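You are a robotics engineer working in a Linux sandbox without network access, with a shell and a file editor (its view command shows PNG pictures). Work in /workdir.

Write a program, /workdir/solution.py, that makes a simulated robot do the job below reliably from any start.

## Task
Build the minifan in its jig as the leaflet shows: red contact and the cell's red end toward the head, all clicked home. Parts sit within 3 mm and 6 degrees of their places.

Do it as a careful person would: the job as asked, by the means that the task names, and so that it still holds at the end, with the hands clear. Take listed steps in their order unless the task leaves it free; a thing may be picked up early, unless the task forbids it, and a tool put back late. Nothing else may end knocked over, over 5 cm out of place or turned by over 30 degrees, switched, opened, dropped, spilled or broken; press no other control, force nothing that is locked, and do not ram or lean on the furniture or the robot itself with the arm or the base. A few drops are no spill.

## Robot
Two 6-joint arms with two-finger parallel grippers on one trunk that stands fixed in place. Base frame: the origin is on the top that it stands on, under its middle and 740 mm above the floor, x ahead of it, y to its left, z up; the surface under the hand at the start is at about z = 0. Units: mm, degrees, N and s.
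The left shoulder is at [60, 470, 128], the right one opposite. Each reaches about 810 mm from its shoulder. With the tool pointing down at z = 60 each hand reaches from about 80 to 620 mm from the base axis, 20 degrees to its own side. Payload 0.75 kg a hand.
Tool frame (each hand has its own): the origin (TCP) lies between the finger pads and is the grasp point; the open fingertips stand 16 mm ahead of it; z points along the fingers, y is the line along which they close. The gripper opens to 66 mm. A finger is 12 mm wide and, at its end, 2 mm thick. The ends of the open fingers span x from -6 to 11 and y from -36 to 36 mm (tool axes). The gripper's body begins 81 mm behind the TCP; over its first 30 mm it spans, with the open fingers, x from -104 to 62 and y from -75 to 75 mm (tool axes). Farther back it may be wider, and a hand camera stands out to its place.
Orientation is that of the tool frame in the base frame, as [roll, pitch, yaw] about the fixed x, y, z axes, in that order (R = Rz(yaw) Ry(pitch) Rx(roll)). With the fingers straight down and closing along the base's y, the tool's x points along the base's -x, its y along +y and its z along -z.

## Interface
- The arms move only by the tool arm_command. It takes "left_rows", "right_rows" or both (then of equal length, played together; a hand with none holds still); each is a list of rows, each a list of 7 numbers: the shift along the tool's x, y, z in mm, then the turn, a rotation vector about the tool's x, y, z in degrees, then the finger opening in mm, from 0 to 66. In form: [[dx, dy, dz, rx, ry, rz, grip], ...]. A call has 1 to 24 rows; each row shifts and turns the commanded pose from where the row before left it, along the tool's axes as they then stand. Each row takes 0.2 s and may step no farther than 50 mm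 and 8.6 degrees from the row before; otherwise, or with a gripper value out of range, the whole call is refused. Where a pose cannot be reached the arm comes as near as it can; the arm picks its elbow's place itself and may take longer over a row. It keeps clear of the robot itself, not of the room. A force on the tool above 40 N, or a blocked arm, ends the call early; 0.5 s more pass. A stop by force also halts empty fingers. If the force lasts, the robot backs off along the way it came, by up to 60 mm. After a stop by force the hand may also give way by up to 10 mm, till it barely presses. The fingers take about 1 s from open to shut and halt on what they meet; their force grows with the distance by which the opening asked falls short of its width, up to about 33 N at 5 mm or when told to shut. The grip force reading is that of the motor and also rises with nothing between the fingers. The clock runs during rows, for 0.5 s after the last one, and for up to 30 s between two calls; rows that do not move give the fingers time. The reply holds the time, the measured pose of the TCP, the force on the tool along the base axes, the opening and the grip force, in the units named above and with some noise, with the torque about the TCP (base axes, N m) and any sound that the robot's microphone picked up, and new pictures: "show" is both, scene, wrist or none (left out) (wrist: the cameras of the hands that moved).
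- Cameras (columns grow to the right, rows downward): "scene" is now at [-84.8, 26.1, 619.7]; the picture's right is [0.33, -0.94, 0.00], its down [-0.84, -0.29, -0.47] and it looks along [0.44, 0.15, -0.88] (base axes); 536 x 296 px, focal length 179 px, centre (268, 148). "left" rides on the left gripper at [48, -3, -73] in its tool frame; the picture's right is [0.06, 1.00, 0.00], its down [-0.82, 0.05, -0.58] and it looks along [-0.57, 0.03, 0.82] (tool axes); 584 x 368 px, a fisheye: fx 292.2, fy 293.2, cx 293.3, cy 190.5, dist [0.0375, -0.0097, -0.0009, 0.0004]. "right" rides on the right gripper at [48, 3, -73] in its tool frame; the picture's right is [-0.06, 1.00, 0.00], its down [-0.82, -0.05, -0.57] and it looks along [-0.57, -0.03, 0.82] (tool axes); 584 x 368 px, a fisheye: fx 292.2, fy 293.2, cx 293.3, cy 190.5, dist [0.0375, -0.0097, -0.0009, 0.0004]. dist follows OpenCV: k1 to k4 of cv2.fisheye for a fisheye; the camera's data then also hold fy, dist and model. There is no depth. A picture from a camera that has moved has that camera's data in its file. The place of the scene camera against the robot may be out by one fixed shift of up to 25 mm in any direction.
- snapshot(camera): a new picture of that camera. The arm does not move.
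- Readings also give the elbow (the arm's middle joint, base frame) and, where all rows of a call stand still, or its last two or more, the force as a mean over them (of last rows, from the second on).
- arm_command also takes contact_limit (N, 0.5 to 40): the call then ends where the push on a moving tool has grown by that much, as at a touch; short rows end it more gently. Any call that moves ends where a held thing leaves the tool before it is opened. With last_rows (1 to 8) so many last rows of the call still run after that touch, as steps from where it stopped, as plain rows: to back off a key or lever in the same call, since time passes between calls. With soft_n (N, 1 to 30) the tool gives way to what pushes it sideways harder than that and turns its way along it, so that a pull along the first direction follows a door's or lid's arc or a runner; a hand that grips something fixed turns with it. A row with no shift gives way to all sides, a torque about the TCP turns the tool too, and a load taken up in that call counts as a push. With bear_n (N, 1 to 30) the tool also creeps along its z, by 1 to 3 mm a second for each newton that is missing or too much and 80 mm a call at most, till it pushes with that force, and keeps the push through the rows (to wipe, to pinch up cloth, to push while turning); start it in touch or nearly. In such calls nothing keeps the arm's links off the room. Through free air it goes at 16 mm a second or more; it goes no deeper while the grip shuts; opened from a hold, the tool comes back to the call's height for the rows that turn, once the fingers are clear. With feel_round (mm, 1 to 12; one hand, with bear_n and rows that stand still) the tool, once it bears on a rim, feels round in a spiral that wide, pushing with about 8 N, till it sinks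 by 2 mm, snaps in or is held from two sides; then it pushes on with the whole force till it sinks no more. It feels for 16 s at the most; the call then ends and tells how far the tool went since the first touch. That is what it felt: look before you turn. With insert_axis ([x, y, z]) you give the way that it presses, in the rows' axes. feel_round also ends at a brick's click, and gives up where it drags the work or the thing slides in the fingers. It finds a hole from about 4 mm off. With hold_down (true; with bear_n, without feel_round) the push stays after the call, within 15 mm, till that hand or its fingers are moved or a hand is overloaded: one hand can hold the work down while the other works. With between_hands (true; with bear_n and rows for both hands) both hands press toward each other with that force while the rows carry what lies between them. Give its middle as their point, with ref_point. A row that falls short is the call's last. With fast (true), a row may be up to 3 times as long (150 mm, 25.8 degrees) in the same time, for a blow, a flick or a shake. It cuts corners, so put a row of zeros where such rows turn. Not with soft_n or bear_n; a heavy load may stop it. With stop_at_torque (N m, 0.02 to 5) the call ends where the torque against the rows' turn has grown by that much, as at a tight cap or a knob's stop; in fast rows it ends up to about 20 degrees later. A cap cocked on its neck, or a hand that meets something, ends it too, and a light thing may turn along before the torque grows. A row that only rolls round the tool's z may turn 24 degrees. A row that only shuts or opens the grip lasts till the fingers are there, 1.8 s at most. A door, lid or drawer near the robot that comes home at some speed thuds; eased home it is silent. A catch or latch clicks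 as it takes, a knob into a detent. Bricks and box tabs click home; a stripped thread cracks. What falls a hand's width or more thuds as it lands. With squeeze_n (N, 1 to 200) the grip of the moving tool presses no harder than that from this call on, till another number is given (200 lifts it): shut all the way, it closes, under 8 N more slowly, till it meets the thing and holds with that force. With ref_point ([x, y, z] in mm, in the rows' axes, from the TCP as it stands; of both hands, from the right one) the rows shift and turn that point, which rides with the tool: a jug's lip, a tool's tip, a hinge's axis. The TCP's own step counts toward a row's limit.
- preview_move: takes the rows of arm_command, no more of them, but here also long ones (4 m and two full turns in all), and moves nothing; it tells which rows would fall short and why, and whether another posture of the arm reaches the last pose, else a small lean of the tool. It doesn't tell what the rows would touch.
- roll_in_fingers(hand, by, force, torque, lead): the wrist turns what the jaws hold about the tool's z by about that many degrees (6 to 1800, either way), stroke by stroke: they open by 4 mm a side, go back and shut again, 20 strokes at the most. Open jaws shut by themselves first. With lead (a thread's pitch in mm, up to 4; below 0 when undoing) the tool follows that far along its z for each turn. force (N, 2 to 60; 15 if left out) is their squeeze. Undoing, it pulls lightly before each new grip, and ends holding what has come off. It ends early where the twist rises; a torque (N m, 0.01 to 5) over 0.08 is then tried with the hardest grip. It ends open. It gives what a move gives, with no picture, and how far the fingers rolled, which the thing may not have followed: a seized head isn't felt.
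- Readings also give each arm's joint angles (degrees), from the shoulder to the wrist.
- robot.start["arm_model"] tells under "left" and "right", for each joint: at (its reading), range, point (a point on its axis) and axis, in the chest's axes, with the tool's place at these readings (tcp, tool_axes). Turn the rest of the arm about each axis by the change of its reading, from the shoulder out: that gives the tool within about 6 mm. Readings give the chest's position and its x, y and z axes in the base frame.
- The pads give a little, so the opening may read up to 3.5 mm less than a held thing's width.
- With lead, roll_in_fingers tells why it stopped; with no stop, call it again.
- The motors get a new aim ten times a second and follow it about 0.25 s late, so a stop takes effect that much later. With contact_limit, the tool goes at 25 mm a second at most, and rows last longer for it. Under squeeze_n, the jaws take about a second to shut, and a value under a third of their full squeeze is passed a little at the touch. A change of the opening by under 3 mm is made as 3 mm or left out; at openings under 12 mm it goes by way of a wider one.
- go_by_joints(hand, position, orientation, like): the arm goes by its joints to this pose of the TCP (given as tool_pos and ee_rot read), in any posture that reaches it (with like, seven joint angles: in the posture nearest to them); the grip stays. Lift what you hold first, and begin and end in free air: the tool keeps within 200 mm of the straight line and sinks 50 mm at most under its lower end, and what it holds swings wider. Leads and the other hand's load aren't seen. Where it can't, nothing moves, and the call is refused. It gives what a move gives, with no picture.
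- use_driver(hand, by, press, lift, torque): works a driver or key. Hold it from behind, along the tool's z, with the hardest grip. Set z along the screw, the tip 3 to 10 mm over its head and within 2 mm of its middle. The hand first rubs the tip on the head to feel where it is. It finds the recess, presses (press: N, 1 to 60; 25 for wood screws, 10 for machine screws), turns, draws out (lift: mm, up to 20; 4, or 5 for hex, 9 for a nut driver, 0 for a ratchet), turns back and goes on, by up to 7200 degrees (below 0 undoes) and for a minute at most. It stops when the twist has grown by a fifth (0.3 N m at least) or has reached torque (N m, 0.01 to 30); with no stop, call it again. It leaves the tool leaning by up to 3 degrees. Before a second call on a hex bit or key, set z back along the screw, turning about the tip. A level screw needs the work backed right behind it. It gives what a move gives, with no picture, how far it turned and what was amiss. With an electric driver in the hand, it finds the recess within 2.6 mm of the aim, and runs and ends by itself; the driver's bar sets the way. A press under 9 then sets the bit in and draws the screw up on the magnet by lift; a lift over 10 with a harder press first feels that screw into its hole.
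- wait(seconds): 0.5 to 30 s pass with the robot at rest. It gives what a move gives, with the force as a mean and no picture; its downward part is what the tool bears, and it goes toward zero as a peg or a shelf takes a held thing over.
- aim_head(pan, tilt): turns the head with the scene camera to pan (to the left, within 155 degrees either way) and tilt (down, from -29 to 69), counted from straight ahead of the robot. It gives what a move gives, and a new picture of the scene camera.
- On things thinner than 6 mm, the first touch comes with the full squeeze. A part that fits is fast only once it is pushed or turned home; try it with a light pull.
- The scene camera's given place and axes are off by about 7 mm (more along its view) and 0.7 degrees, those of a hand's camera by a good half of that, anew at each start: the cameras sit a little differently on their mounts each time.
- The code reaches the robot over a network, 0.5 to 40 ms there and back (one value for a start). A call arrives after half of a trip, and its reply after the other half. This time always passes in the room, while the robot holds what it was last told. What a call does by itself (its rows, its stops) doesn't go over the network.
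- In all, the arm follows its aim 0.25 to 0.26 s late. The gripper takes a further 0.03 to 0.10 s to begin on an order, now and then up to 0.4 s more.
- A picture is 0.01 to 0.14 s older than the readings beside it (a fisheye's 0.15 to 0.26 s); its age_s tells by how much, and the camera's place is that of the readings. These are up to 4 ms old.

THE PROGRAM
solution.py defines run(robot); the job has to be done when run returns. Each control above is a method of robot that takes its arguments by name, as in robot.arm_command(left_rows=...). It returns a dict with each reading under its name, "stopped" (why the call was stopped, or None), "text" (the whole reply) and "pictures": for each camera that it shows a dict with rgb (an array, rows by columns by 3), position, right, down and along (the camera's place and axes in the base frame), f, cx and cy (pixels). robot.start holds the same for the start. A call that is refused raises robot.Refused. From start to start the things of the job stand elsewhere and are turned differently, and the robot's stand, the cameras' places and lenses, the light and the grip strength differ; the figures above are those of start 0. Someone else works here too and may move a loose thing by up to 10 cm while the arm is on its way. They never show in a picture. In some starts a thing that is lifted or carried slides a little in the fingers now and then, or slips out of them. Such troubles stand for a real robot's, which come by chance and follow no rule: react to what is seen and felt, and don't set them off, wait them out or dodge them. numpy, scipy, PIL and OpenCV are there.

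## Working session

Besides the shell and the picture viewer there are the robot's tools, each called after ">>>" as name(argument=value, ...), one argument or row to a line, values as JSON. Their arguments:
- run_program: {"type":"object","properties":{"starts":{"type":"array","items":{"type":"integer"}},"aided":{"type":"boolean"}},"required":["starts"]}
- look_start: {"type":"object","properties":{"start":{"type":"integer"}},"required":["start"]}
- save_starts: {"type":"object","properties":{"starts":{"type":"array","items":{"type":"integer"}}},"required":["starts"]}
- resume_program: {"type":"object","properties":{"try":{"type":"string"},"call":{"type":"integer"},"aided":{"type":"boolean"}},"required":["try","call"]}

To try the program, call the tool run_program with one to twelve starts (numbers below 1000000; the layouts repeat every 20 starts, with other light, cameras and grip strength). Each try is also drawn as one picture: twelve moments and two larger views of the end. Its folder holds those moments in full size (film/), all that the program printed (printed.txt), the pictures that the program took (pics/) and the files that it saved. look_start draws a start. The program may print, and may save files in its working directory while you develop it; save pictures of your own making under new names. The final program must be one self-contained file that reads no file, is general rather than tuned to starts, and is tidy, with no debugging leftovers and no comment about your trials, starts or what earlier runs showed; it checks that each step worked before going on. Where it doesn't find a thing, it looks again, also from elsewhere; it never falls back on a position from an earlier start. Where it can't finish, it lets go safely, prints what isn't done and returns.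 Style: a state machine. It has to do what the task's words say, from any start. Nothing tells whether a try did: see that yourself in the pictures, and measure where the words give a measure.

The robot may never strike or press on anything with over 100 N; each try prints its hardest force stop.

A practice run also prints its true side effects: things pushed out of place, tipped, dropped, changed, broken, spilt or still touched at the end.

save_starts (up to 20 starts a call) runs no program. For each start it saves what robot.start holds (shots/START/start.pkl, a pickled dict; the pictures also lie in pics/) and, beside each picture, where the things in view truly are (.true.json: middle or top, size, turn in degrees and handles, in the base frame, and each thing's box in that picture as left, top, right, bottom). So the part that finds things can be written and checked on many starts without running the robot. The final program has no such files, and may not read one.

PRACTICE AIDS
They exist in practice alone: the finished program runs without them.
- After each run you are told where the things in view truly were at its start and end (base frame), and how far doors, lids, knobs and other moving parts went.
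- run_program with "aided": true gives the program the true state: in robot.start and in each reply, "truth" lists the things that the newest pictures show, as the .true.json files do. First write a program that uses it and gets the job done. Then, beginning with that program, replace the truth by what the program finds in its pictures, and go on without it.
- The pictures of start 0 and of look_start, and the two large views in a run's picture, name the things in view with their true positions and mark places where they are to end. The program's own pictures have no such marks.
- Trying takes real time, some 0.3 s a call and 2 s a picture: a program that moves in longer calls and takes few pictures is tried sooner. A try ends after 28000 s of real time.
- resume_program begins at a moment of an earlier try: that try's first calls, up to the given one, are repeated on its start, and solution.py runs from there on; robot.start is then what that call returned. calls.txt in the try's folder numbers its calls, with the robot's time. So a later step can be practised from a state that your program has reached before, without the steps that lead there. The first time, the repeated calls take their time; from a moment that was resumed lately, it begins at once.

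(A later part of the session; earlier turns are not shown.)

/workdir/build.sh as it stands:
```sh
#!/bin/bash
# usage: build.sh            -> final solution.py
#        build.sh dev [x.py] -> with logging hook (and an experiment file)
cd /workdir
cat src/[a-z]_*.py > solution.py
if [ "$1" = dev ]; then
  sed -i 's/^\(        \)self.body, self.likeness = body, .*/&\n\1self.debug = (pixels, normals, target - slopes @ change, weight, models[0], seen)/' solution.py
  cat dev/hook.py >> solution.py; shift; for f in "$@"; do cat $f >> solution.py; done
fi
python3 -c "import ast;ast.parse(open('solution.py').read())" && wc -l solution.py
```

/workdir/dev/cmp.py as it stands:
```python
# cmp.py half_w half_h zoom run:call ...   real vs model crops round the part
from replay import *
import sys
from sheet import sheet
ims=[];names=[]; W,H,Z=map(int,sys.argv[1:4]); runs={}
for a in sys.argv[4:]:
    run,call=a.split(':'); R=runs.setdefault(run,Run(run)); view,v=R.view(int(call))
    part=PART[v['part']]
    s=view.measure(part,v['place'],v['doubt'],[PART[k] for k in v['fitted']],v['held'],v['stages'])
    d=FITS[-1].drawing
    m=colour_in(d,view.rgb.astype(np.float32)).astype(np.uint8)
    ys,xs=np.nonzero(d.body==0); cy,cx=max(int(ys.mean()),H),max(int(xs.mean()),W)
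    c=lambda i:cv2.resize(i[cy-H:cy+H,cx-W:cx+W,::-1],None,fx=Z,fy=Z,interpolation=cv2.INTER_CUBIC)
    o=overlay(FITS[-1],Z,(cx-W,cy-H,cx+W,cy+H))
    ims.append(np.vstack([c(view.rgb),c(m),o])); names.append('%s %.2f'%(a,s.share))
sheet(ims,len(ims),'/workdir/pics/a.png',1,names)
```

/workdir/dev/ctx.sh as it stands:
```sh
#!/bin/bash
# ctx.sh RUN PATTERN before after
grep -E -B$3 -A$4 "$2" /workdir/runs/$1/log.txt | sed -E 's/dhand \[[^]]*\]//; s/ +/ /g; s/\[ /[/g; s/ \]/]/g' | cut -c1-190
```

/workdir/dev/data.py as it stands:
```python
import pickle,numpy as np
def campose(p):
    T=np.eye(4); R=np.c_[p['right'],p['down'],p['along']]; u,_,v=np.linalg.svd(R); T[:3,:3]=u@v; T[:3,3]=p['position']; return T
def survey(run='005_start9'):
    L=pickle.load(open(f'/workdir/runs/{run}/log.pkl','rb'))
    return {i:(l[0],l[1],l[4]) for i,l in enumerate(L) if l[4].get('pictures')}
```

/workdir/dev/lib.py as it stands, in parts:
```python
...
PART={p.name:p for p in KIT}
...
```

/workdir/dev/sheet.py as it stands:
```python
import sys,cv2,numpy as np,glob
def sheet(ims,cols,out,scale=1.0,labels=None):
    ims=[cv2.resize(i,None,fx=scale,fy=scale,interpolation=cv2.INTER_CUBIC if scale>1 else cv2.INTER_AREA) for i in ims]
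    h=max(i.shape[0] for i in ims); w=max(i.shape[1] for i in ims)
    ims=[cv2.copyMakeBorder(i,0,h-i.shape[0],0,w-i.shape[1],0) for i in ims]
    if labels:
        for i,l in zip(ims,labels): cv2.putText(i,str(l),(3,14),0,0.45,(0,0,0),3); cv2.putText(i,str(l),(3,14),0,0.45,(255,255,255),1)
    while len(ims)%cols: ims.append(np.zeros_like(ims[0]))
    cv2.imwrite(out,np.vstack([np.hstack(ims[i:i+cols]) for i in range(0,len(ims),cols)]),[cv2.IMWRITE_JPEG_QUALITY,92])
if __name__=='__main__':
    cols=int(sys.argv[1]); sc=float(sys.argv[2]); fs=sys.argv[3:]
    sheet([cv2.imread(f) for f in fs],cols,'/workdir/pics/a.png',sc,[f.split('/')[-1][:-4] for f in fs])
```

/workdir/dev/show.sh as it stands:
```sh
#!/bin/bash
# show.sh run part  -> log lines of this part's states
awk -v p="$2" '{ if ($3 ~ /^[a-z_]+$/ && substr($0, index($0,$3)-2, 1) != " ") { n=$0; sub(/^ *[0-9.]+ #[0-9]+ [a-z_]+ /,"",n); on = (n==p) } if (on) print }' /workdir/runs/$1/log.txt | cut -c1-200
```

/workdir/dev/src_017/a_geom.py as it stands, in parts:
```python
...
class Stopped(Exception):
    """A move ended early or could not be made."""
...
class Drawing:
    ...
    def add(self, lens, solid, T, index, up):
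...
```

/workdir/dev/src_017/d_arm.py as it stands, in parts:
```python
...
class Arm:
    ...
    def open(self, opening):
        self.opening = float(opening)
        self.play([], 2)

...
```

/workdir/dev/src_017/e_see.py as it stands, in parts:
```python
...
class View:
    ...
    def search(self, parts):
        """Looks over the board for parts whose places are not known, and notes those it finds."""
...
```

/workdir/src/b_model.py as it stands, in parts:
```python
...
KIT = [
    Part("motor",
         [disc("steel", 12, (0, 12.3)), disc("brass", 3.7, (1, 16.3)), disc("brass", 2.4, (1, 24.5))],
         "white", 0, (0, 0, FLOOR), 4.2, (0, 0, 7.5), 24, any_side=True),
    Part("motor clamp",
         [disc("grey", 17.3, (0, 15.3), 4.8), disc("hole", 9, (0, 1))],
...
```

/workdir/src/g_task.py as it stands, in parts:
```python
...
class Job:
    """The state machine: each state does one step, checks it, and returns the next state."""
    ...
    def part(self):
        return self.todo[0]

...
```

View /workdir/pics/a.png

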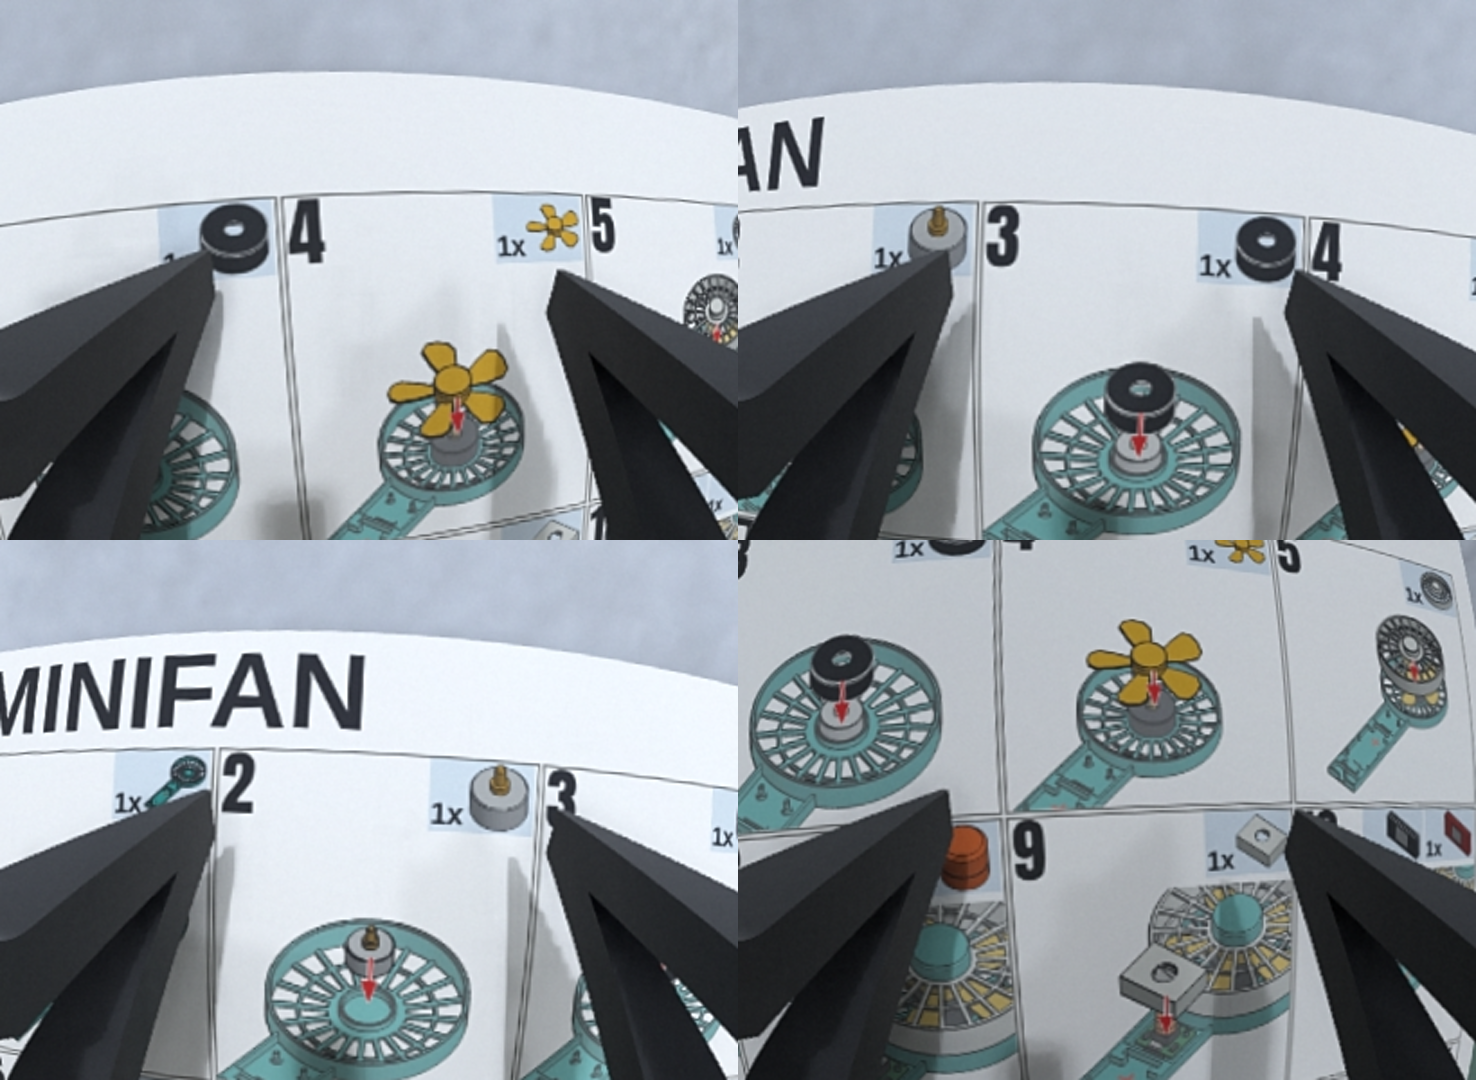

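```bash
cd /workdir/dev && for r in ../runs/015_* ../runs/018_* ../runs/019_*; do echo -n "${r:8} "; ./show.sh ${r:8} cell | grep -E "bear 0.5 6|release|verify" -A1 | grep -E "bear 0.5 6|move|TRUE" | sed -E 's/^ *[0-9.]+ #[0-9]+ +//; s/bear 0.5 6 //; s/move [a-z]+ \[[^]]*\] miss/| up/; s/ q \[.*//; s/see jig.*/|/; s/ +/ /g' | tr '\n' ' '; grep -E "cell .*TRUE" $r/log.txt | tail -1 | sed 's/.*TRUE//'; done | cut -c1-200
```

```text
015_start20 off [-0.64 0.53 -0.42 -1.2 0.56 -0.29] F [0.4 1. 9.2] | up [-0.28 -1.84 -1.58 -0.45 0.09 -0.18] |  [-125    1] z3 yaw0 tilt0
015_start22 off [-1.26 -1.69 0.1 -0.43 0.39 -0.15] F [-0.4 0.8 0.9] | up [-0.46 -0.86 -2.35 -0.3 0.2 0.01] |  [-126   -1] z2 yaw0 tilt1
015_start25 off [-0.29 -0.88 -0.12 -0.53 -0. -0.04] F [-3.6 -8.4 8.6] | up [-1.24 -1.64 -6.53 -0.05 0.36 0.08] |  [-124    1] z2 yaw0 tilt0
015_start27 off [-0.17 0.06 -0.41 -0.02 -0.05 -0.24] F [-0.6 0. 8.7] | up [-0.97 -0.66 0.13 0.19 0.14 -0.08] | off [-0.68 0.43 -0.58 0.08 0.03 0.08] F [-0.9 1.1 11.5] | up [-0.81 -1.07 1.15 -0.02 0.11
015_start30 off [ 0.47 1.08 -1.05 -0.18 0.04 -0.01] F [2.7 6.5 8.4] | up [-0.63 0.09 2.12 0.16 0.19 0.34] |  [-124    1] z3 yaw0 tilt0
015_start31 off [ 0.34 0.21 -1.08 -0.08 -0.24 0.05] F [ 0.1 0.3 10.2] | up [-0.13 0.25 3.1 0.29 -0.06 0.09] |  [-124   -1] z1 yaw0 tilt16
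015_start32 off [-0.51 -0.02 -1.15 0.34 -0.26 0.33] F [2.2 8.1 9.9] | up [-0.69 0.28 1.15 0.18 0.17 0.34] |  [-125    0] z3 yaw0 tilt0
015_start34 off [-1.2 -0.53 -0.96 -3.17 1.29 -0.75] F [-2.5 -9.4 1.2] | up [-0.36 -1.23 1.47 -0.19 0.04 -0.19] |  [-125   -1] z0 yaw0 tilt22
015_start35 off [ 0.22 0.63 -1.16 -0.8 0.05 -0.25] F [-1.3 -4.6 7.7] | up [-1.02 -1.45 -4.14 -0.39 0.25 0.07] |  [-124    1] z2 yaw0 tilt4
015_start36 off [-0.09 -0.4 -1.22 -0.07 -0.03 0.08] F [-0.7 -2.7 8.7] | up [-0.52 1.14 5.83 0.52 -0.33 0.11] |  [-124    0] z0 yaw0 tilt23
015_start37 off [ 0.18 0.58 -0.86 -0.78 0.33 -0.1 ] F [-2. -5.1 7.4] | up [-0.18 -0.82 -2.64 -0.08 0.14 -0.15] |  [-125    1] z3 yaw0 tilt1
015_start38 off [-0.96 -0.79 -0.88 0.24 -0.14 0.17] F [2.5 8.3 9.9] | up [-1.49 1.38 -2.23 -0.11 0.12 0.29] |  [-126   -1] z3 yaw0 tilt0
018_start102 off [ 0.28 -0.17 -1.18 0. 0.07 0.28] F [-0.7 -1.5 8.6] | up [ 0.33 0.25 1.33 0.27 -0.1 -0.04] |  [-124    0] z3 yaw0 tilt0
018_start106 off [ 0.86 0.18 -1.16 0.06 -0.06 0.05] F [-0.3 -3.2 6.4] | up [ 0.2 0.24 2.93 0.26 -0.19 0.15] |  [-123    0] z3 yaw0 tilt0
018_start108 off [-0.57 0.33 -1.47 0.15 -0.22 0.24] F [ 0.1 5.1 10.9] | up [ 0.48 0.39 1.73 0.08 -0.2 0.28] |  [-126    0] z3 yaw0 tilt0
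019_start112 off [ 0.4 0.18 -0.93 -0.24 0.05 0.15] F [ 0.9 4.4 12.5] | up [ 0.62 0.74 4.37 0.48 -0.22 0.14] |  [-124    1] z2 yaw1 tilt0
019_start113 off [-0.69 -0.94 -1.1 -0.12 0.11 -0.02] F [-1.1 -6.4 3.5] | up [ 0.79 -0.05 0.27 -0.14 -0.22 0.04] |  [-125   -1] z3 yaw1 tilt0
019_start114 off [-0.02 0.09 -1.19 0.05 -0.12 -0.2 ] F [ 1.6 5.8 11.5] | up [ 1.22 1. 1.44 0.08 -0.09 0.21] |  [-125    0] z3 yaw0 tilt0
019_start115 off [-0.18 0.48 -1.16 -0.68 0.04 -0.18] F [ 0.2 2.7 12.8] | up [-0.53 -0.5 -0.32 0.09 0.08 0.15] |  [-125    0] z3 yaw0 tilt0
019_start116 off [ 0.41 0.11 -0.93 -0.3 -0.33 0.2 ] F [ 1.4 5.6 12.7] | up [-0.88 0.59 0.41 0.07 0.17 0.39] |  [-124    0] z3 yaw1 tilt0
019_start117 off [ 0.36 -0.35 -0.85 -0.42 0. 0.18] F [ 0.2 -0.8 7.5] | up [ 0.46 -0.72 -1.86 -0.28 -0.16 0.28] |  [-124    1] z3 yaw1 tilt0
019_start118 off [-1.1 0.27 -1.12 0.04 0.04 0.24] F [ 0.9 6.2 10.8] | up [0.3 1.9 4.11 0.46 0.01 0. ] |  [-125   -1] z3 yaw0 tilt0
019_start119 off [ 0.22 0.85 -1.22 -0.9 0.45 -0.5 ] F [0.7 1.2 8.5] | up [-0.81 -0.97 0.08 0.03 0.16 0.05] |  [-124   -1] z0 yaw0 tilt22
019_start122 off [-0.19 1.19 -1.19 -0.54 0.18 0.1 ] F [ 1.1 2.8 13.4] | up [-0.01 0.07 4.03 0.17 -0.11 -0.37] |  [-124    1] z3 yaw0 tilt0
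019_start124 off [-0.14 -0.84 -1.01 -0.25 0.02 -0.26] F [ 0. 1.3 12.6] | up [-0.13 0.26 2.66 0.58 -0.15 0.08] |  [-124    0] z3 yaw0 tilt0
019_start126 off [-0.79 -0.29 -1.1 -0.06 0.22 -0.04] F [-2.2 -4.8 6.1] | up [-0.37 -1.15 -1.26 -0.09 0.04 -0.14] |  [-124    0] z3 yaw0 tilt0
019_start142 off [ 0.35 1.23 1.99 -0.04 0.13 -0.23] F [ 0. -0.9 6.9] | up [-1.17 -1.99 -0.14 -0.59 0.3 0.13] |  [-124    1] z3 yaw0 tilt0
```

```bash
cd /workdir/dev && ./ctx.sh 015_start36 "STOPPED" 4 6 | head -30; python3 - <<'EOF'
import pickle
log=pickle.load(open('/workdir/runs/015_start36/log.pkl','rb'))[0]
for i,l in enumerate(log):
    if l[2].get('stopped'):
        for m in log[i-1:i+2]: print(len(m[1].get('right_rows',[])),m[2]['t'],m[2]['right_tool_pos'],m[2]['right_finger_gap'],m[2]['stopped'])
EOF
```

```text
 478.1 #392 settle True 1 [-2.6 -1.37 0.69 -0.18 0.04 -0.14] -> [-1.31 0.16 1.8 0.3 -0.13 -0.07]
 478.9 #393 see jig 0.88/211 cell 1.00/292 d [-0.27 0.03 -0.05 -0. -0.01 -0.18] at [-3.67 -305.03 -0.09 -0. -0.02 -0.03] TRUE [-2 -305] z0 yaw0 tilt0
 479.7 #394 settle True 1 [-0.96 0.53 0.16 0.22 -0.31 -0.3] -> [-0.39 0.12 -0.38 -0.09 -0.02 -0.21]
 482.9 #396 !! stopped in row 3 (right hand): the held thing left the tool; the commanded pose is now the measured one {'stopped in row 3 (right hand)': 'the held thing left the tool; the co
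 482.9 #396 STOPPED stopped in row 3 (right hand): the held thing left the tool; the commanded pose is now the measured one
 482.9 #396 recover cell
 484.0 #397 find_part cell
 484.9 #398 move right [-3.59 -304.88 60.] miss [-1.44 0.85 0.06 0.61 0.38 0.55] q [37. 12. 104. -14. 50. -137.]
 491.0 #400 move right [-85.38 -304.89 174.] miss [1.19 0.05 -0.03 0.36 0.37 -0.26] q [37. 5. 87. 2. 89. 33.]
 491.7 #401 see jig 0.80/630 
 491.7 #401 search {'cell': ([-3.3, -304.3], 0)}
2 481.1 [435.9, -234.6, 41.9] 16.5 None
3 482.9 [435.8, -234.3, 54.4] 0.0 stopped in row 3 (right hand): the held thing left the tool; the commanded pose is now the measured one
2 484.0 [435.8, -234.3, 54.4] 20.0 None
```

```bash
cd /workdir && cat > dev/exp4.py <<'EOF'
# recovery test: every part is let go once just after the first lift; a part that is not recovered is skipped
DONE=set()
_carry=Job.carry
def carry(self):
    if self.part not in DONE:
        DONE.add(self.part)
        self.arm.open(self.part.width+4); self.arm.open(0)
        raise Stopped("let go on purpose")
    return _carry(self)
Job.carry=carry
_sb=Job.set_back
def set_back(self,reason,remedy=None):
    if 'purpose' in str(reason): return self.recover
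    if self.setbacks>=3 and len(self.todo)>1 and self.held is None:
        print('SKIP',self.part.name); p=self.todo.pop(0); KIT.remove(p); self.places.pop(p,None); self.setbacks=0; return self.recover
    return _sb(self,reason,remedy)
Job.set_back=set_back
EOF
./build.sh dev dev/exp4.py
```

```text
1610 solution.py
```

>>> run_program(
  starts=[112,122,114],
  aided=true,
)

```text
start 112: the program ran to its end; ended at 1092 s after 849 calls; force stops 0; side effects: none; picture: runs/020_start112/film.png
truly, at the start (base frame, mm): small motor middle [360.0, 195.0, 34.0], turned -90.0 degrees; circuit board middle [275.0, 195.0, 29.0], turned -90.0 degrees; red contact plate middle [330.0, -50.0, 30.0], turned -90.0 degrees; black contact plate middle [330.0, -130.0, 30.0], turned -90.0 degrees; battery cell middle [445.0, -230.0, 30.0], turned -90.0 degrees; strap eye middle [310.0, -220.0, 28.0], turned -90.0 degrees; motor clamp middle [350.0, 275.0, 29.0], turned -90.0 degrees; fan rotor middle [463.0, 228.0, 29.0], turned -90.0 degrees; fan grille middle [453.0, 365.0, 40.0], turned -90.0 degrees; grille centre cap middle [335.0, 360.0, 27.0], turned -90.0 degrees; push button middle [270.0, 275.0, 27.0], turned -90.0 degrees; switch cover middle [470.0, -45.0, 31.0], turned -90.0 degrees; battery lid middle [447.0, -137.0, 31.0], turned -90.0 degrees; minifan shell middle [384.0, 75.0, 29.0], turned -90.0 degrees; minifan jig board middle [375.0, 75.0, 14.0], turned -90.0 degrees; minifan leaflet middle [640.0, 75.0, 133.0], turned -90.0 degrees
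truly, at the end (base frame, mm): red contact plate middle [357.0, 75.0, 32.0], turned -90.0 degrees; black contact plate middle [393.0, -35.0, 23.0], turned -90.0 degrees; battery cell middle [323.0, 76.0, 32.0], turned -89.0 degrees; strap eye middle [266.0, 75.0, 30.0], turned -90.0 degrees; motor clamp middle [447.0, 75.0, 31.0], turned -91.0 degrees; fan rotor middle [447.0, 73.0, 48.0], turned -90.0 degrees; fan grille middle [447.0, 75.0, 50.0], turned -90.0 degrees; grille centre cap middle [447.0, 75.0, 65.0], turned -90.0 degrees; push button middle [379.0, 75.0, 43.0], turned -93.0 degrees; switch cover middle [379.0, 75.0, 35.0], turned -90.0 degrees; battery lid middle [316.0, 75.0, 35.0], turned -90.0 degrees; folded yellow t-shirt middle [315.0, -472.0, 31.0], turned -89.0 degrees; folded yellow t-shirt middle [325.0, -468.0, 10.0], turned -91.0 degrees; minifan shell middle [384.0, 75.0, 29.0], turned -90.0 degrees; minifan jig board middle [375.0, 75.0, 14.0], turned -90.0 degrees; yellow t-shirt middle [610.0, -466.0, 28.0], its own corners (two of the hem, then the upper outer ends) [[547.0, -448.0, 2.0], [576.0, -535.0, 2.0], [606.0, -562.0, 1.0], [566.0, -383.0, 1.0]], the middle of its top edge [710.0, -487.0, 2.0], 20% lying open
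Setback: the black contact is not where it was.
Setback: the black contact does not go in.
Setback: the black contact does not go in.
Setback: the black contact does not go in.
SKIP black contact
The minifan is built.

start 122: the program ran to its end; ended at 1021 s after 805 calls; force stops 0; side effects: none; picture: runs/020_start122/film.png
truly, at the start (base frame, mm): small motor middle [360.0, 145.0, 34.0], turned -90.0 degrees; circuit board middle [275.0, 145.0, 29.0], turned -90.0 degrees; red contact plate middle [330.0, -100.0, 30.0], turned -90.0 degrees; black contact plate middle [330.0, -180.0, 30.0], turned -90.0 degrees; battery cell middle [445.0, -280.0, 30.0], turned -90.0 degrees; strap eye middle [310.0, -270.0, 28.0], turned -90.0 degrees; motor clamp middle [350.0, 225.0, 29.0], turned -90.0 degrees; fan rotor middle [463.0, 178.0, 29.0], turned -90.0 degrees; fan grille middle [453.0, 315.0, 40.0], turned -90.0 degrees; grille centre cap middle [335.0, 310.0, 27.0], turned -90.0 degrees; push button middle [270.0, 225.0, 27.0], turned -90.0 degrees; switch cover middle [470.0, -95.0, 31.0], turned -90.0 degrees; battery lid middle [447.0, -187.0, 31.0], turned -90.0 degrees; minifan shell middle [384.0, 25.0, 29.0], turned -90.0 degrees; minifan jig board middle [375.0, 25.0, 14.0], turned -90.0 degrees; minifan leaflet middle [640.0, 25.0, 133.0], turned -90.0 degrees
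truly, at the end (base frame, mm): circuit board middle [379.0, 26.0, 34.0], turned -91.0 degrees; red contact plate middle [356.0, -100.0, 23.0], turned -90.0 degrees; battery cell middle [322.0, 26.0, 33.0], turned -90.0 degrees; strap eye middle [267.0, 25.0, 30.0], turned -90.0 degrees; motor clamp middle [448.0, 26.0, 31.0], turned -90.0 degrees; fan rotor middle [448.0, 23.0, 48.0], turned -91.0 degrees; fan grille middle [448.0, 26.0, 50.0], turned -90.0 degrees; grille centre cap middle [448.0, 26.0, 65.0], turned -92.0 degrees; push button middle [379.0, 26.0, 43.0], turned -88.0 degrees; switch cover middle [380.0, 25.0, 35.0], turned -90.0 degrees; battery lid middle [317.0, 25.0, 35.0], turned -90.0 degrees; folded yellow t-shirt middle [315.0, -522.0, 31.0], turned -89.0 degrees; folded yellow t-shirt middle [325.0, -518.0, 10.0], turned -91.0 degrees
Setback: the rotor does not go in.
Setback: the circuit board does not go in.
Setback: the fingers missed the red contact.
Setback: the fingers missed the red contact.
Setback: the fingers missed the red contact.
SKIP red contact
The minifan is built.

start 114: the program ran to its end; ended at 978 s after 777 calls; force stops 0; side effects: none; picture: runs/020_start114/film.png
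truly, at the start (base frame, mm): small motor middle [360.0, 195.0, 34.0], turned -90.0 degrees; circuit board middle [275.0, 195.0, 29.0], turned -90.0 degrees; red contact plate middle [330.0, -50.0, 30.0], turned -90.0 degrees; black contact plate middle [330.0, -130.0, 30.0], turned -90.0 degrees; battery cell middle [445.0, -230.0, 30.0], turned -90.0 degrees; strap eye middle [310.0, -220.0, 28.0], turned -90.0 degrees; motor clamp middle [350.0, 275.0, 29.0], turned -90.0 degrees; fan rotor middle [463.0, 228.0, 29.0], turned -90.0 degrees; fan grille middle [453.0, 365.0, 40.0], turned -90.0 degrees; grille centre cap middle [335.0, 360.0, 27.0], turned -90.0 degrees; push button middle [270.0, 275.0, 27.0], turned -90.0 degrees; switch cover middle [470.0, -45.0, 31.0], turned -90.0 degrees; battery lid middle [447.0, -137.0, 31.0], turned -90.0 degrees; minifan shell middle [384.0, 75.0, 29.0], turned -90.0 degrees; minifan jig board middle [375.0, 75.0, 14.0], turned -90.0 degrees; minifan leaflet middle [640.0, 75.0, 133.0], turned -90.0 degrees
truly, at the end (base frame, mm): red contact plate middle [358.0, 76.0, 32.0], turned -90.0 degrees; black contact plate middle [288.0, 75.0, 32.0], turned -90.0 degrees; battery cell middle [324.0, 76.0, 32.0], turned -90.0 degrees; strap eye middle [267.0, 76.0, 30.0], turned -90.0 degrees; motor clamp middle [447.0, 76.0, 31.0], turned -90.0 degrees; fan rotor middle [448.0, 73.0, 48.0], turned -90.0 degrees; fan grille middle [447.0, 76.0, 50.0], turned -90.0 degrees; grille centre cap middle [447.0, 76.0, 65.0], turned -90.0 degrees; push button middle [379.0, 76.0, 43.0], turned -95.0 degrees; switch cover middle [379.0, 76.0, 35.0], turned -90.0 degrees; battery lid middle [316.0, 76.0, 35.0], turned -90.0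 degrees; folded yellow t-shirt middle [315.0, -472.0, 31.0], turned -89.0 degrees; folded yellow t-shirt middle [325.0, -468.0, 10.0], turned -91.0 degrees; minifan shell middle [384.0, 76.0, 29.0], turned -90.0 degrees; minifan jig board middle [375.0, 75.0, 14.0], turned -90.0 degrees; yellow t-shirt middle [610.0, -466.0, 28.0], its own corners (two of the hem, then the upper outer ends) [[547.0, -448.0, 2.0], [576.0, -535.0, 2.0], [606.0, -562.0, 1.0], [566.0, -383.0, 1.0]], the middle of its top edge [710.0, -487.0, 2.0], 20% lying open
Setback: the red contact does not go in.
Setback: the black contact is not where it was.
Setback: the cell seems to be out of reach.
The minifan is built.
```

```bash
cd /workdir && ./build.sh >/dev/null; cd dev; ./show.sh 020_start112 "black contact" | grep -E "TRUE|STOPPED|search" | sed -E 's/see jig [^ ]* dhand \[[^]]*\]//; s/ d \[[^]]*\]//; s/ +/ /g' | head -24; ./show.sh 020_start122 "red contact" | grep -E "TRUE|STOPPED|search" | sed -E 's/see jig [^ ]* dhand \[[^]]*\]//; s/ d \[[^]]*\]//; s/ +/ /g' | head -12; grep -h "TRUE" ../runs/020_start112/log.txt | grep "black contact" | sed -n '5,9p' | sed 's/.*TRUE//' ; grep -h "TRUE" ../runs/020_start122/log.txt | grep "red contact" | sed -n '4,6p' | sed 's/.*TRUE//'
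```

```text
 685.7 #514 black contact 0.00/0 at [ 37.33 306.24 0. -0. 0. -58.86] TRUE [-117 -205] z0 yaw0 til
 685.7 #514 search {}
 685.7 #514 STOPPED the black contact is not where it was
 691.5 #517 search {}
 693.6 #519 search {}
 696.5 #521 search {}
 698.6 #523 search {}
 704.1 #526 search {'black contact': ([-116.7, -205.0], 1), 'strap eye': ([-136.3, -295.6], -1), 'battery lid': ([0.5, -212.6], 0)}
 711.3 #528 black contact 1.00/51 at [-116.23 -205.49 -0. -0. -0. -0.25] TRUE [-11
 711.3 #528 search {'black contact': ([-116.2, -205.8], 0)}
 714.9 #531 black contact 1.00/79 at [-116.6 -205.12 -0. -0. 0. -0.16] TRUE [-11
 716.7 #533 black contact 1.00/88 at [-116.49 -205.28 -0. -0. 0. -0.04] TRUE [-11
 722.1 #538 STOPPED let go on purpose
 731.2 #543 search {}
 733.5 #545 search {}
 735.3 #547 search {}
 737.4 #549 search {'cell': ([-2.3, -305.5], 0)}
 743.1 #552 search {}
 745.2 #554 search {}
 751.4 #557 search {}
 754.7 #559 search {}
 757.4 #561 search {}
 760.6 #563 search {'black contact': ([-119.4, -206.6], -1)}
 767.5 #565 black contact 1.00/52 at [-119.41 -205.72 0. -0. -0. -0.07] TRUE [-11
 606.9 #486 red contact 0.77/37 at [-117.6 -125.77 0. 0. 0. 0.26] TRUE [-117
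 606.9 #486 search {'red contact': ([-117.7, -125.5], 0)}
 610.4 #489 red contact 1.00/75 at [-116.98 -126.07 0. 0. 0. 0.67] TRUE [-117 
 612.2 #491 red contact 1.00/80 at [-116.8 -126.12 0.01 0. 0. -0.35] TRUE [-117 
 617.6 #496 STOPPED let go on purpose
 626.8 #501 search {}
 629.0 #503 search {'red contact': ([-88.3, -125.1], 7)}
 636.8 #506 red contact 0.78/38 at [ -82.85 -124.85 0. 0. 0. 0.39] TRUE [ -91
 636.8 #506 search {}
 640.2 #509 red contact 0.66/49 at [ -81.81 -126.2 0. 0. 0. 0.59] TRUE [ -91
 642.0 #511 red contact 0.64/51 at [ -81.13 -126.69 0. 0. 0. -0.14] TRUE [ -91 
 647.3 #517 STOPPED the fingers missed the red contact
 [-118 -205] z0 yaw0 tilt14
 [-118 -205] z0 yaw0 tilt14
 [-118 -205] z0 yaw0 tilt14
 [-158    1] z20 yaw0 tilt14
 [-158    0] z15 yaw0 tilt14
 [ -91 -125] z0 yaw0 tilt90
 [ -91 -125] z0 yaw0 tilt90
 [ -91 -125] z0 yaw0 tilt90
```

```bash
cd /workdir/dev && ./show.sh 020_start112 "black contact" | awk '/#565/{f=1} f' | grep -E "see jig|slid|bear|align|back_out" | sed -E 's/see jig [^ ]* dhand \[[^]]*\]//; s/ at \[.*//; s/ F \[.*//; s/ +/ /g' | head -26; c=$(grep -E "black contact .*TRUE" ../runs/020_start112/log.txt | sed -E 's/.*#([0-9]+) .*/\1/' | sed -n '3,9p' | sed 's/^/020_start112:/'); echo $c; python3 cmp.py 50 40 2 $c
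```

```text
 767.5 #565 black contact 1.00/52 d [-0.01 0.85 0. -0. 0. 0.7 ]
 770.4 #567 black contact 1.00/77 d [-0.13 0.3 -0.01 -0. -0. -0.32]
 772.2 #569 black contact 1.00/88 d [-0.22 -0.32 -0. 0. -0. 0.14]
 781.7 #578 align black contact
 782.5 #579 black contact 0.93/69 d [-0.29 0.02 0.01 -0.01 -0.01 -0.07]
 782.5 #579 slid? 0.89/66 [-0.27 0.1 0.77 -0.01 0.64 -0.09] 2.14
 786.4 #584 black contact 0.91/72 d [-0.01 0.02 0. -0. 0.01 -0.04]
 786.4 #584 slid? 0.88/72 [-0.02 0.14 0.75 -0.01 1.13 -0.06] 2.01
 795.6 #596 bear 3.0 0 off [-0.68 -0.73 6.04 -0.23 -0.07 -0.14]
 796.4 #597 bear 3.0 0 off [-0.45 -0.47 5.97 -0.13 -0.16 -0.1 ]
 797.1 #598 bear 3.0 2 off [-0.32 -0.26 6. -0.13 -0.26 -0.1 ]
 797.9 #599 bear 3.0 4 off [-0.24 -0.04 5.92 0.05 -0.26 0.08]
 798.6 #600 bear 3.0 6 off [-0.11 0.18 5.75 0.05 -0.36 0.18]
 799.4 #601 bear 3.0 8 off [-0.11 0.28 5.75 0.05 -0.37 0.18]
 799.4 #601 back_out black contact
 800.3 #602 align black contact
 801.0 #603 black contact 0.86/70 d [ 0.04 0.09 0.01 -0.01 0.01 0.01]
 801.0 #603 slid? 0.86/69 [ 0.08 0.09 1.57 -0. 1.62 -0.02] 2.19
 802.8 #605 black contact 0.90/69 d [-0.09 0.05 0. -0. 0. 0. ]
 802.8 #605 slid? 0.88/68 [-0.07 0.05 0.62 -0. 0.58 0. ] 2.10
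 804.6 #607 bear 3.0 0 off [ 1.57 -0.95 8.76 -0.51 -0.18 -0.1 ]
 805.5 #608 bear 3.0 0 off [ 1.15 -0.53 5.76 -0.39 -0.18 -0.35]
 806.2 #609 bear 3.0 0 off [ 1.4 -0.12 5.73 -0.19 -0.38 -0.37]
 807.2 #610 bear 3.0 2 off [ 1.61 0.2 5.78 -0.11 -0.48 0.08]
 807.9 #611 bear 3.0 4 off [ 1.61 0.2 5.68 -0.11 -0.48 0.08]
 808.7 #612 bear 3.0 6 off [ 1.71 0.22 5.68 -0.12 -0.49 0.28]
020_start112:531 020_start112:533 020_start112:565 020_start112:567 020_start112:569 020_start112:579 020_start112:584
```

View /workdir/pics/a.png

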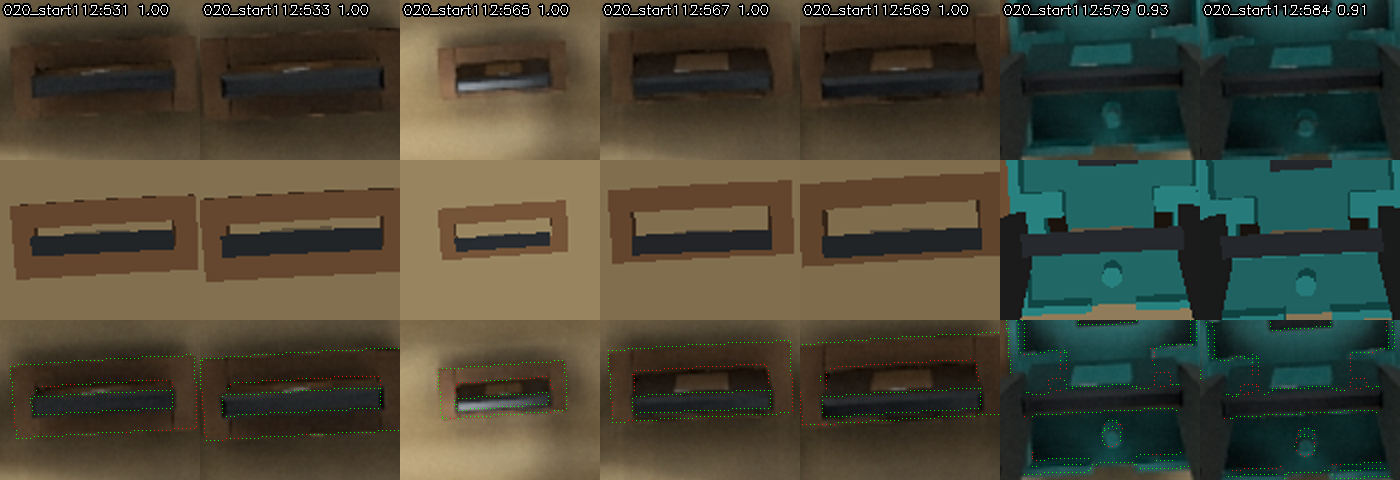

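```bash
cd /workdir/dev && python3 - <<'EOF'
import glob,re,collections,numpy as np
T=collections.defaultdict(list); J=collections.defaultdict(list); N=collections.Counter()
for f in sorted(glob.glob('/workdir/runs/01[589]*/log.txt')+glob.glob('/workdir/runs/020*/log.txt')):
    st=p=None; bears=[]
    for l in open(f):
        m=re.match(r'\s*[\d.]+ #(\d+) ([a-z_]+) (.*)',l)
        if m:
            if st=='lower':
                N[p]+=1
                if m.group(2)=='back_out': J[p].append((f.split('/')[-2][2:].replace('_start','/'),bears[1] if len(bears)>1 else bears[0],tr))
            st,p=m.group(2),m.group(3); bears=[]; continue
        m=re.search(r'TRUE .*tilt(\d+)',l)
        if m and st=='align': T[p].append(int(m.group(1))); tr=int(m.group(1))
        m=re.search(r'bear .* off \[(.*?)\]',l)
        if m: bears.append(np.array(m.group(1).split(),float))
for p in T: print(p.ljust(14),'tilt top',sorted(T[p])[::-1][:8],'jams %d/%d'%(len(J[p]),N[p]),' '.join('%s(%.1f,%.1f,%.1f,y%.1f,t%d)'%(r,*b[:3],b[5],t) for r,b,t in J[p]))
EOF
```

```text
motor          tilt top [1, 1, 1, 1, 1, 1, 1, 1] jams 0/30 
motor clamp    tilt top [3, 3, 1, 1, 1, 1, 1, 1] jams 0/30 
rotor          tilt top [3, 2, 1, 1, 1, 1, 1, 1] jams 1/31 0/122(1.1,-1.7,8.5,y0.1,t1)
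grille         tilt top [1, 1, 1, 1, 1, 1, 1, 1] jams 0/30 
centre cap     tilt top [3, 1, 1, 1, 1, 1, 1, 1] jams 0/30 
circuit board  tilt top [1, 1, 1, 1, 1, 1, 1, 1] jams 7/40 9/112(2.3,-1.2,4.2,y0.0,t1) 9/115(0.8,-0.9,4.1,y-0.2,t0) 9/119(1.0,-0.9,4.0,y0.2,t0) 9/119(-0.0,-0.5,4.2,y0.1,t0) 9/126(1.4,0.0,4.7,y0.1,t0) 9/142(1.2,-0.8,4.4,y0.1,t1) 0/122(-0.6,-2.0,4.8,y-0.0,t1)
button         tilt top [2, 2, 2, 2, 2, 2, 1, 1] jams 0/30 
switch cover   tilt top [34, 3, 2, 1, 1, 1, 1, 1] jams 0/49 
red contact    tilt top [4, 4, 3, 3, 3, 3, 2, 2] jams 1/30 0/114(0.8,0.3,5.4,y-0.1,t4)
black contact  tilt top [15, 15, 15, 15, 14, 14, 14, 14] jams 4/34 9/117(1.1,-0.1,5.9,y-0.2,t0) 0/112(-0.5,-0.5,6.0,y-0.1,t14) 0/112(1.1,-0.5,5.8,y-0.3,t14) 0/112(-1.1,-0.3,6.0,y-0.4,t15)
cell           tilt top [18, 18, 13, 13, 5, 4, 3, 3] jams 0/31 
strap eye      tilt top [1, 1, 1, 1, 1, 1, 1, 1] jams 2/33 9/119(0.3,1.8,8.7,y0.2,t1) 9/124(1.2,0.1,8.6,y0.0,t1)
battery lid    tilt top [5, 5, 5, 4, 4, 3, 3, 2] jams 1/35 9/112(-0.6,0.7,18.7,y0.1,t1)
```

```bash
cd /workdir/dev && grep -E "(switch cover|cell) .*TRUE.*tilt(1[0-9]|[2-9][0-9])" ../runs/01[589]*/log.txt ../runs/020*/log.txt | sed -E 's/see jig [^ ]* dhand \[[^]]*\]//; s/ d \[.*TRUE/ TRUE/; s/ +/ /g; s/..\/runs\///; s/\/log.txt//' | head -20; r=$(grep -lE "switch cover .*tilt34" ../runs/0[12]*/log.txt | cut -d/ -f3); echo $r; ./ctx.sh $r "switch cover .*tilt34" 5 22 | sed -E 's/ F \[.*//; s/ q \[.*//' | cut -c1-170
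```

```text
015_start31: 590.2 #476 cell 0.60/123 TRUE [-124 -1] z1 yaw0 tilt16
015_start34: 622.5 #514 cell 0.50/106 TRUE [-125 -1] z0 yaw0 tilt22
015_start36: 499.4 #404 cell 1.00/171 TRUE [ -2 -304] z-2 yaw0 tilt18
015_start36: 502.5 #406 cell 1.00/242 TRUE [ -2 -304] z-2 yaw0 tilt18
015_start36: 504.4 #408 cell 1.00/283 TRUE [ -2 -304] z-2 yaw0 tilt18
015_start36: 512.8 #415 cell 0.72/170 TRUE [-123 0] z25 yaw0 tilt18
015_start36: 515.3 #418 cell 0.75/173 TRUE [-124 -1] z22 yaw0 tilt18
015_start36: 538.2 #448 cell 0.57/144 TRUE [-124 0] z0 yaw0 tilt23
019_start119: 647.8 #557 cell 0.74/156 TRUE [-124 -1] z0 yaw0 tilt22
019_start142: 399.4 #334 switch cover 0.37/101 TRUE [-67 1] z13 yaw0 tilt34
020_start122: 843.5 #649 cell 1.00/153 TRUE [ -1 -304] z-2 yaw0 tilt13
020_start122: 846.5 #651 cell 0.99/214 TRUE [ -1 -304] z-2 yaw0 tilt13
020_start122: 849.0 #654 cell 1.00/252 TRUE [ -1 -304] z-2 yaw0 tilt13
020_start122: 857.9 #661 cell 0.93/186 TRUE [-122 -3] z28 yaw-1 tilt13
020_start122: 861.1 #665 cell 0.87/162 TRUE [-123 1] z26 yaw0 tilt13
020_start122: 879.6 #688 cell 0.77/152 TRUE [-125 1] z0 yaw0 tilt17
019_start142
 387.0 #318 move right [-68.2 0. 34.23] miss [-2.01 -2.45 -7.6 -0.49 0.78 0.22]
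 387.0 #318 align switch cover
 387.7 #319 see jig 0.83/1873 switch cover 0.60/180 d [-0.04 -0.05 0.02 -0. -0.01 -0.1] at [-65.87 2.69 32.56 0.55 -0.98 -0.42] TRUE [-66 3] z32 yaw0 tilt1
 387.7 #319 slid? 0.76/178 [-0.05 -0.03 -0. -0. -0.17 -0.07] 0.43
 398.7 #333 settle False 14 [-2.13 -2.69 -15.06 -0.55 0.98 0.42] -> [1.43 0.16 2.84 0.48 -0.29 -0.11]
 399.4 #334 see jig 0.82/1851 switch cover 0.37/101 d [1.31 0.01 -0.1 -0. 0.04 -0.01] at [-68.43 0.4 14.43 -0.62 -0.02 0.1] TRUE [-67 1] z13 yaw0 tilt34
 399.4 #334 slid? 0.56/172 [2.06 -0.31 0.66 0.06 -8.05 -0.42] 0.55
 403.5 #339 settle True 5 [0.43 -0.4 -0.93 0.62 0.02 -0.1] -> [0.02 -0.43 -0.89 0.12 0.08 -0.03]
 403.5 #339 lower switch cover
 404.3 #340 bear 3.0 0 off [-0.31 0.69 9.77 -0.02 0.13 0.15]
 405.0 #341 bear 3.0 2 off [-0.66 -0.87 6.69 -0.21 0.34 -0.]
 405.7 #342 bear 3.0 0 off [-0.56 -0.59 6.49 -0.21 0.34 -0.1]
 406.4 #343 bear 3.0 2 off [-0.55 -0.32 5.12 -0.21 0.14 -0.1]
 407.2 #344 bear 3.0 0 off [-0.69 -1.02 3.63 -0.4 0.25 -0.05]
 407.9 #345 bear 2.6 0 off [-0.59 -0.88 3.52 -0.3 0.25 -0.03]
 408.6 #346 bear 2.5 2 off [-0.71 0.19 1.23 -0.11 0.16 0.12]
 408.6 #346 press switch cover
 409.3 #347 bear 0.5 3 off [-0.61 0.27 1.26 -0.11 -0.04 0.02]
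 410.0 #348 bear 0.5 6 off [-0.75 0.33 1.25 0.08 0.06 -0.13]
 410.9 #349 bear 0.5 9 off [-0.79 -0.29 1.14 0.08 0.16 -0.23]
 411.7 #350 bear 0.5 12 off [-0.59 -0.63 1.35 -0.01 0.16 -0.25]
 412.4 #351 bear 0.5 15 off [-0.59 -0.65 1.25 -0.01 0.16 -0.35]
 413.1 #352 bear 0.5 18 off [-0.69 -0.67 1.24 -0.2 0.37 -0.5]
 413.8 #353 bear 0.5 21 off [-0.79 -0.82 1.15 -0.2 0.36 -0.81]
 414.6 #354 bear 0.5 24 off [-0.89 -0.84 1.05 -0.2 0.36 -0.91]
 415.3 #355 bear 0.5 27 off [-1.03 -0.74 0.64 -0.2 0.46 -0.91]
 416.0 #356 bear 0.5 30 off [-1.03 -0.73 0.64 -0.2 0.46 -0.81]
 417.0 #357 release switch cover
```

```bash
cd /workdir/dev; python3 - <<'EOF'
import glob,re,collections,numpy as np
np.set_printoptions(precision=1,suppress=True,linewidth=200)
from lib import PART
T=collections.defaultdict(list); S=collections.defaultdict(list)
for f in sorted(glob.glob('/workdir/runs/01[589]*/log.txt')+glob.glob('/workdir/runs/020*/log.txt')):
    st=prev=p=None; k=0
    for l in open(f):
        m=re.match(r'\s*[\d.]+ #(\d+) ([a-z_]+) (.*)',l)
        if m: prev,st,p=st,m.group(2),m.group(3); k=0; continue
        if st=='align' and prev=='carry':
            m=re.search(r' at \[(.*?)\]',l)
            if m and k==0:
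                k=1; a=np.array(m.group(1).split(),float)[:3]-PART[p].seat; a[2]-=PART[p].mouth+14
                if abs(a[1])<20: T[p].append(a)
                else: k=5
            m=re.search(r'settle (\w+) (\d+)',l)
            if m and k==1: k=2; S[p].append(int(m.group(2)))
for p in T: a=np.array(T[p]); print(p.ljust(14),'mean',a.mean(0),'sd',a.std(0),'min',a.min(0),'max',a.max(0),'settle',np.mean(S[p]).round(1),sorted(S[p])[-3:])
print(np.array(T['switch cover'])[:,[0,2]].T); print(S['switch cover'])
EOF
```

```text
motor          mean [ 0.52  0.07 -0.94] sd [1.24 1.29 1.44] min [-2.24 -2.99 -4.7 ] max [3.96 2.76 2.96] settle 2.3 [5, 5, 8]
motor clamp    mean [ 0.89  0.15 -0.81] sd [1.   0.86 1.38] min [-1.   -1.14 -4.28] max [3.33 2.14 2.4 ] settle 2.3 [5, 5, 6]
rotor          mean [ 0.98  0.48 -0.76] sd [1.01 1.01 1.24] min [-1.39 -1.62 -3.19] max [2.62 3.1  2.27] settle 2.2 [5, 5, 5]
grille         mean [ 1.76  0.92 -0.48] sd [1.01 0.81 1.6 ] min [-0.03 -0.76 -4.33] max [3.93 2.48 2.35] settle 2.8 [6, 6, 6]
centre cap     mean [ 0.42  1.53 -4.42] sd [2.06 1.8  1.59] min [-4.83 -3.46 -6.91] max [ 4.76  5.12 -0.74] settle 3.8 [6, 6, 6]
circuit board  mean [ 0.33 -0.37 -0.81] sd [0.6  0.8  0.98] min [-0.7  -1.97 -3.11] max [2.   1.79 1.22] settle 1.6 [4, 4, 6]
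button         mean [ 0.41 -0.01 -1.39] sd [0.83 1.08 1.23] min [-2.49 -3.35 -3.85] max [1.64 1.85 2.04] settle 1.6 [3, 4, 4]
switch cover   mean [-0.3  -0.85  1.21] sd [0.9  1.12 3.07] min [-2.11 -2.99 -6.31] max [2.13 2.69 8.06] settle 2.8 [4, 10, 14]
red contact    mean [-0.68  0.4   1.04] sd [0.95 1.02 1.73] min [-2.26 -2.08 -3.36] max [1.22 2.73 3.55] settle 1.7 [3, 3, 3]
black contact  mean [ 0.55  0.15 -2.39] sd [1.2  1.04 2.16] min [-1.28 -2.48 -7.09] max [3.76 1.86 1.74] settle 2.6 [7, 8, 8]
cell           mean [ 1.67 -1.11 -2.13] sd [1.01 1.23 3.01] min [-0.87 -4.03 -6.49] max [3.47 1.48 6.24] settle 3.6 [7, 7, 7]
strap eye      mean [ 0.59 -0.06 -1.85] sd [0.97 0.93 1.68] min [-1.33 -1.55 -4.47] max [2.53 1.85 1.62] settle 2.0 [4, 5, 5]
battery lid    mean [ 0.95 -0.37 -1.26] sd [1.2  0.97 1.87] min [-1.52 -3.54 -4.26] max [3.6  1.43 3.34] settle 2.5 [5, 6, 7]
[[-0.48  0.38 -0.99 -0.2  -1.06 -1.16  0.01 -2.   -0.96  0.6   0.61 -0.4  -0.37 -0.18  0.04 -0.97  0.04 -0.31 -0.72  0.33 -2.11 -0.88 -1.4   1.04 -0.65  0.48  2.13 -1.09  0.22  0.95]
 [ 3.32  0.34  1.29  2.51  3.83  3.07  4.06  4.73  1.16 -6.31 -2.87  1.23  0.26 -4.29  1.75  2.33  2.64  3.26  1.86 -4.01 -3.71  4.43  3.72 -1.08 -0.36 -0.32  8.06  2.43  3.1  -0.02]]
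[2, 1, 2, 1, 3, 2, 2, 2, 3, 3, 2, 1, 2, 2, 1, 2, 2, 2, 1, 10, 4, 3, 2, 3, 2, 1, 14, 2, 3, 4]
```

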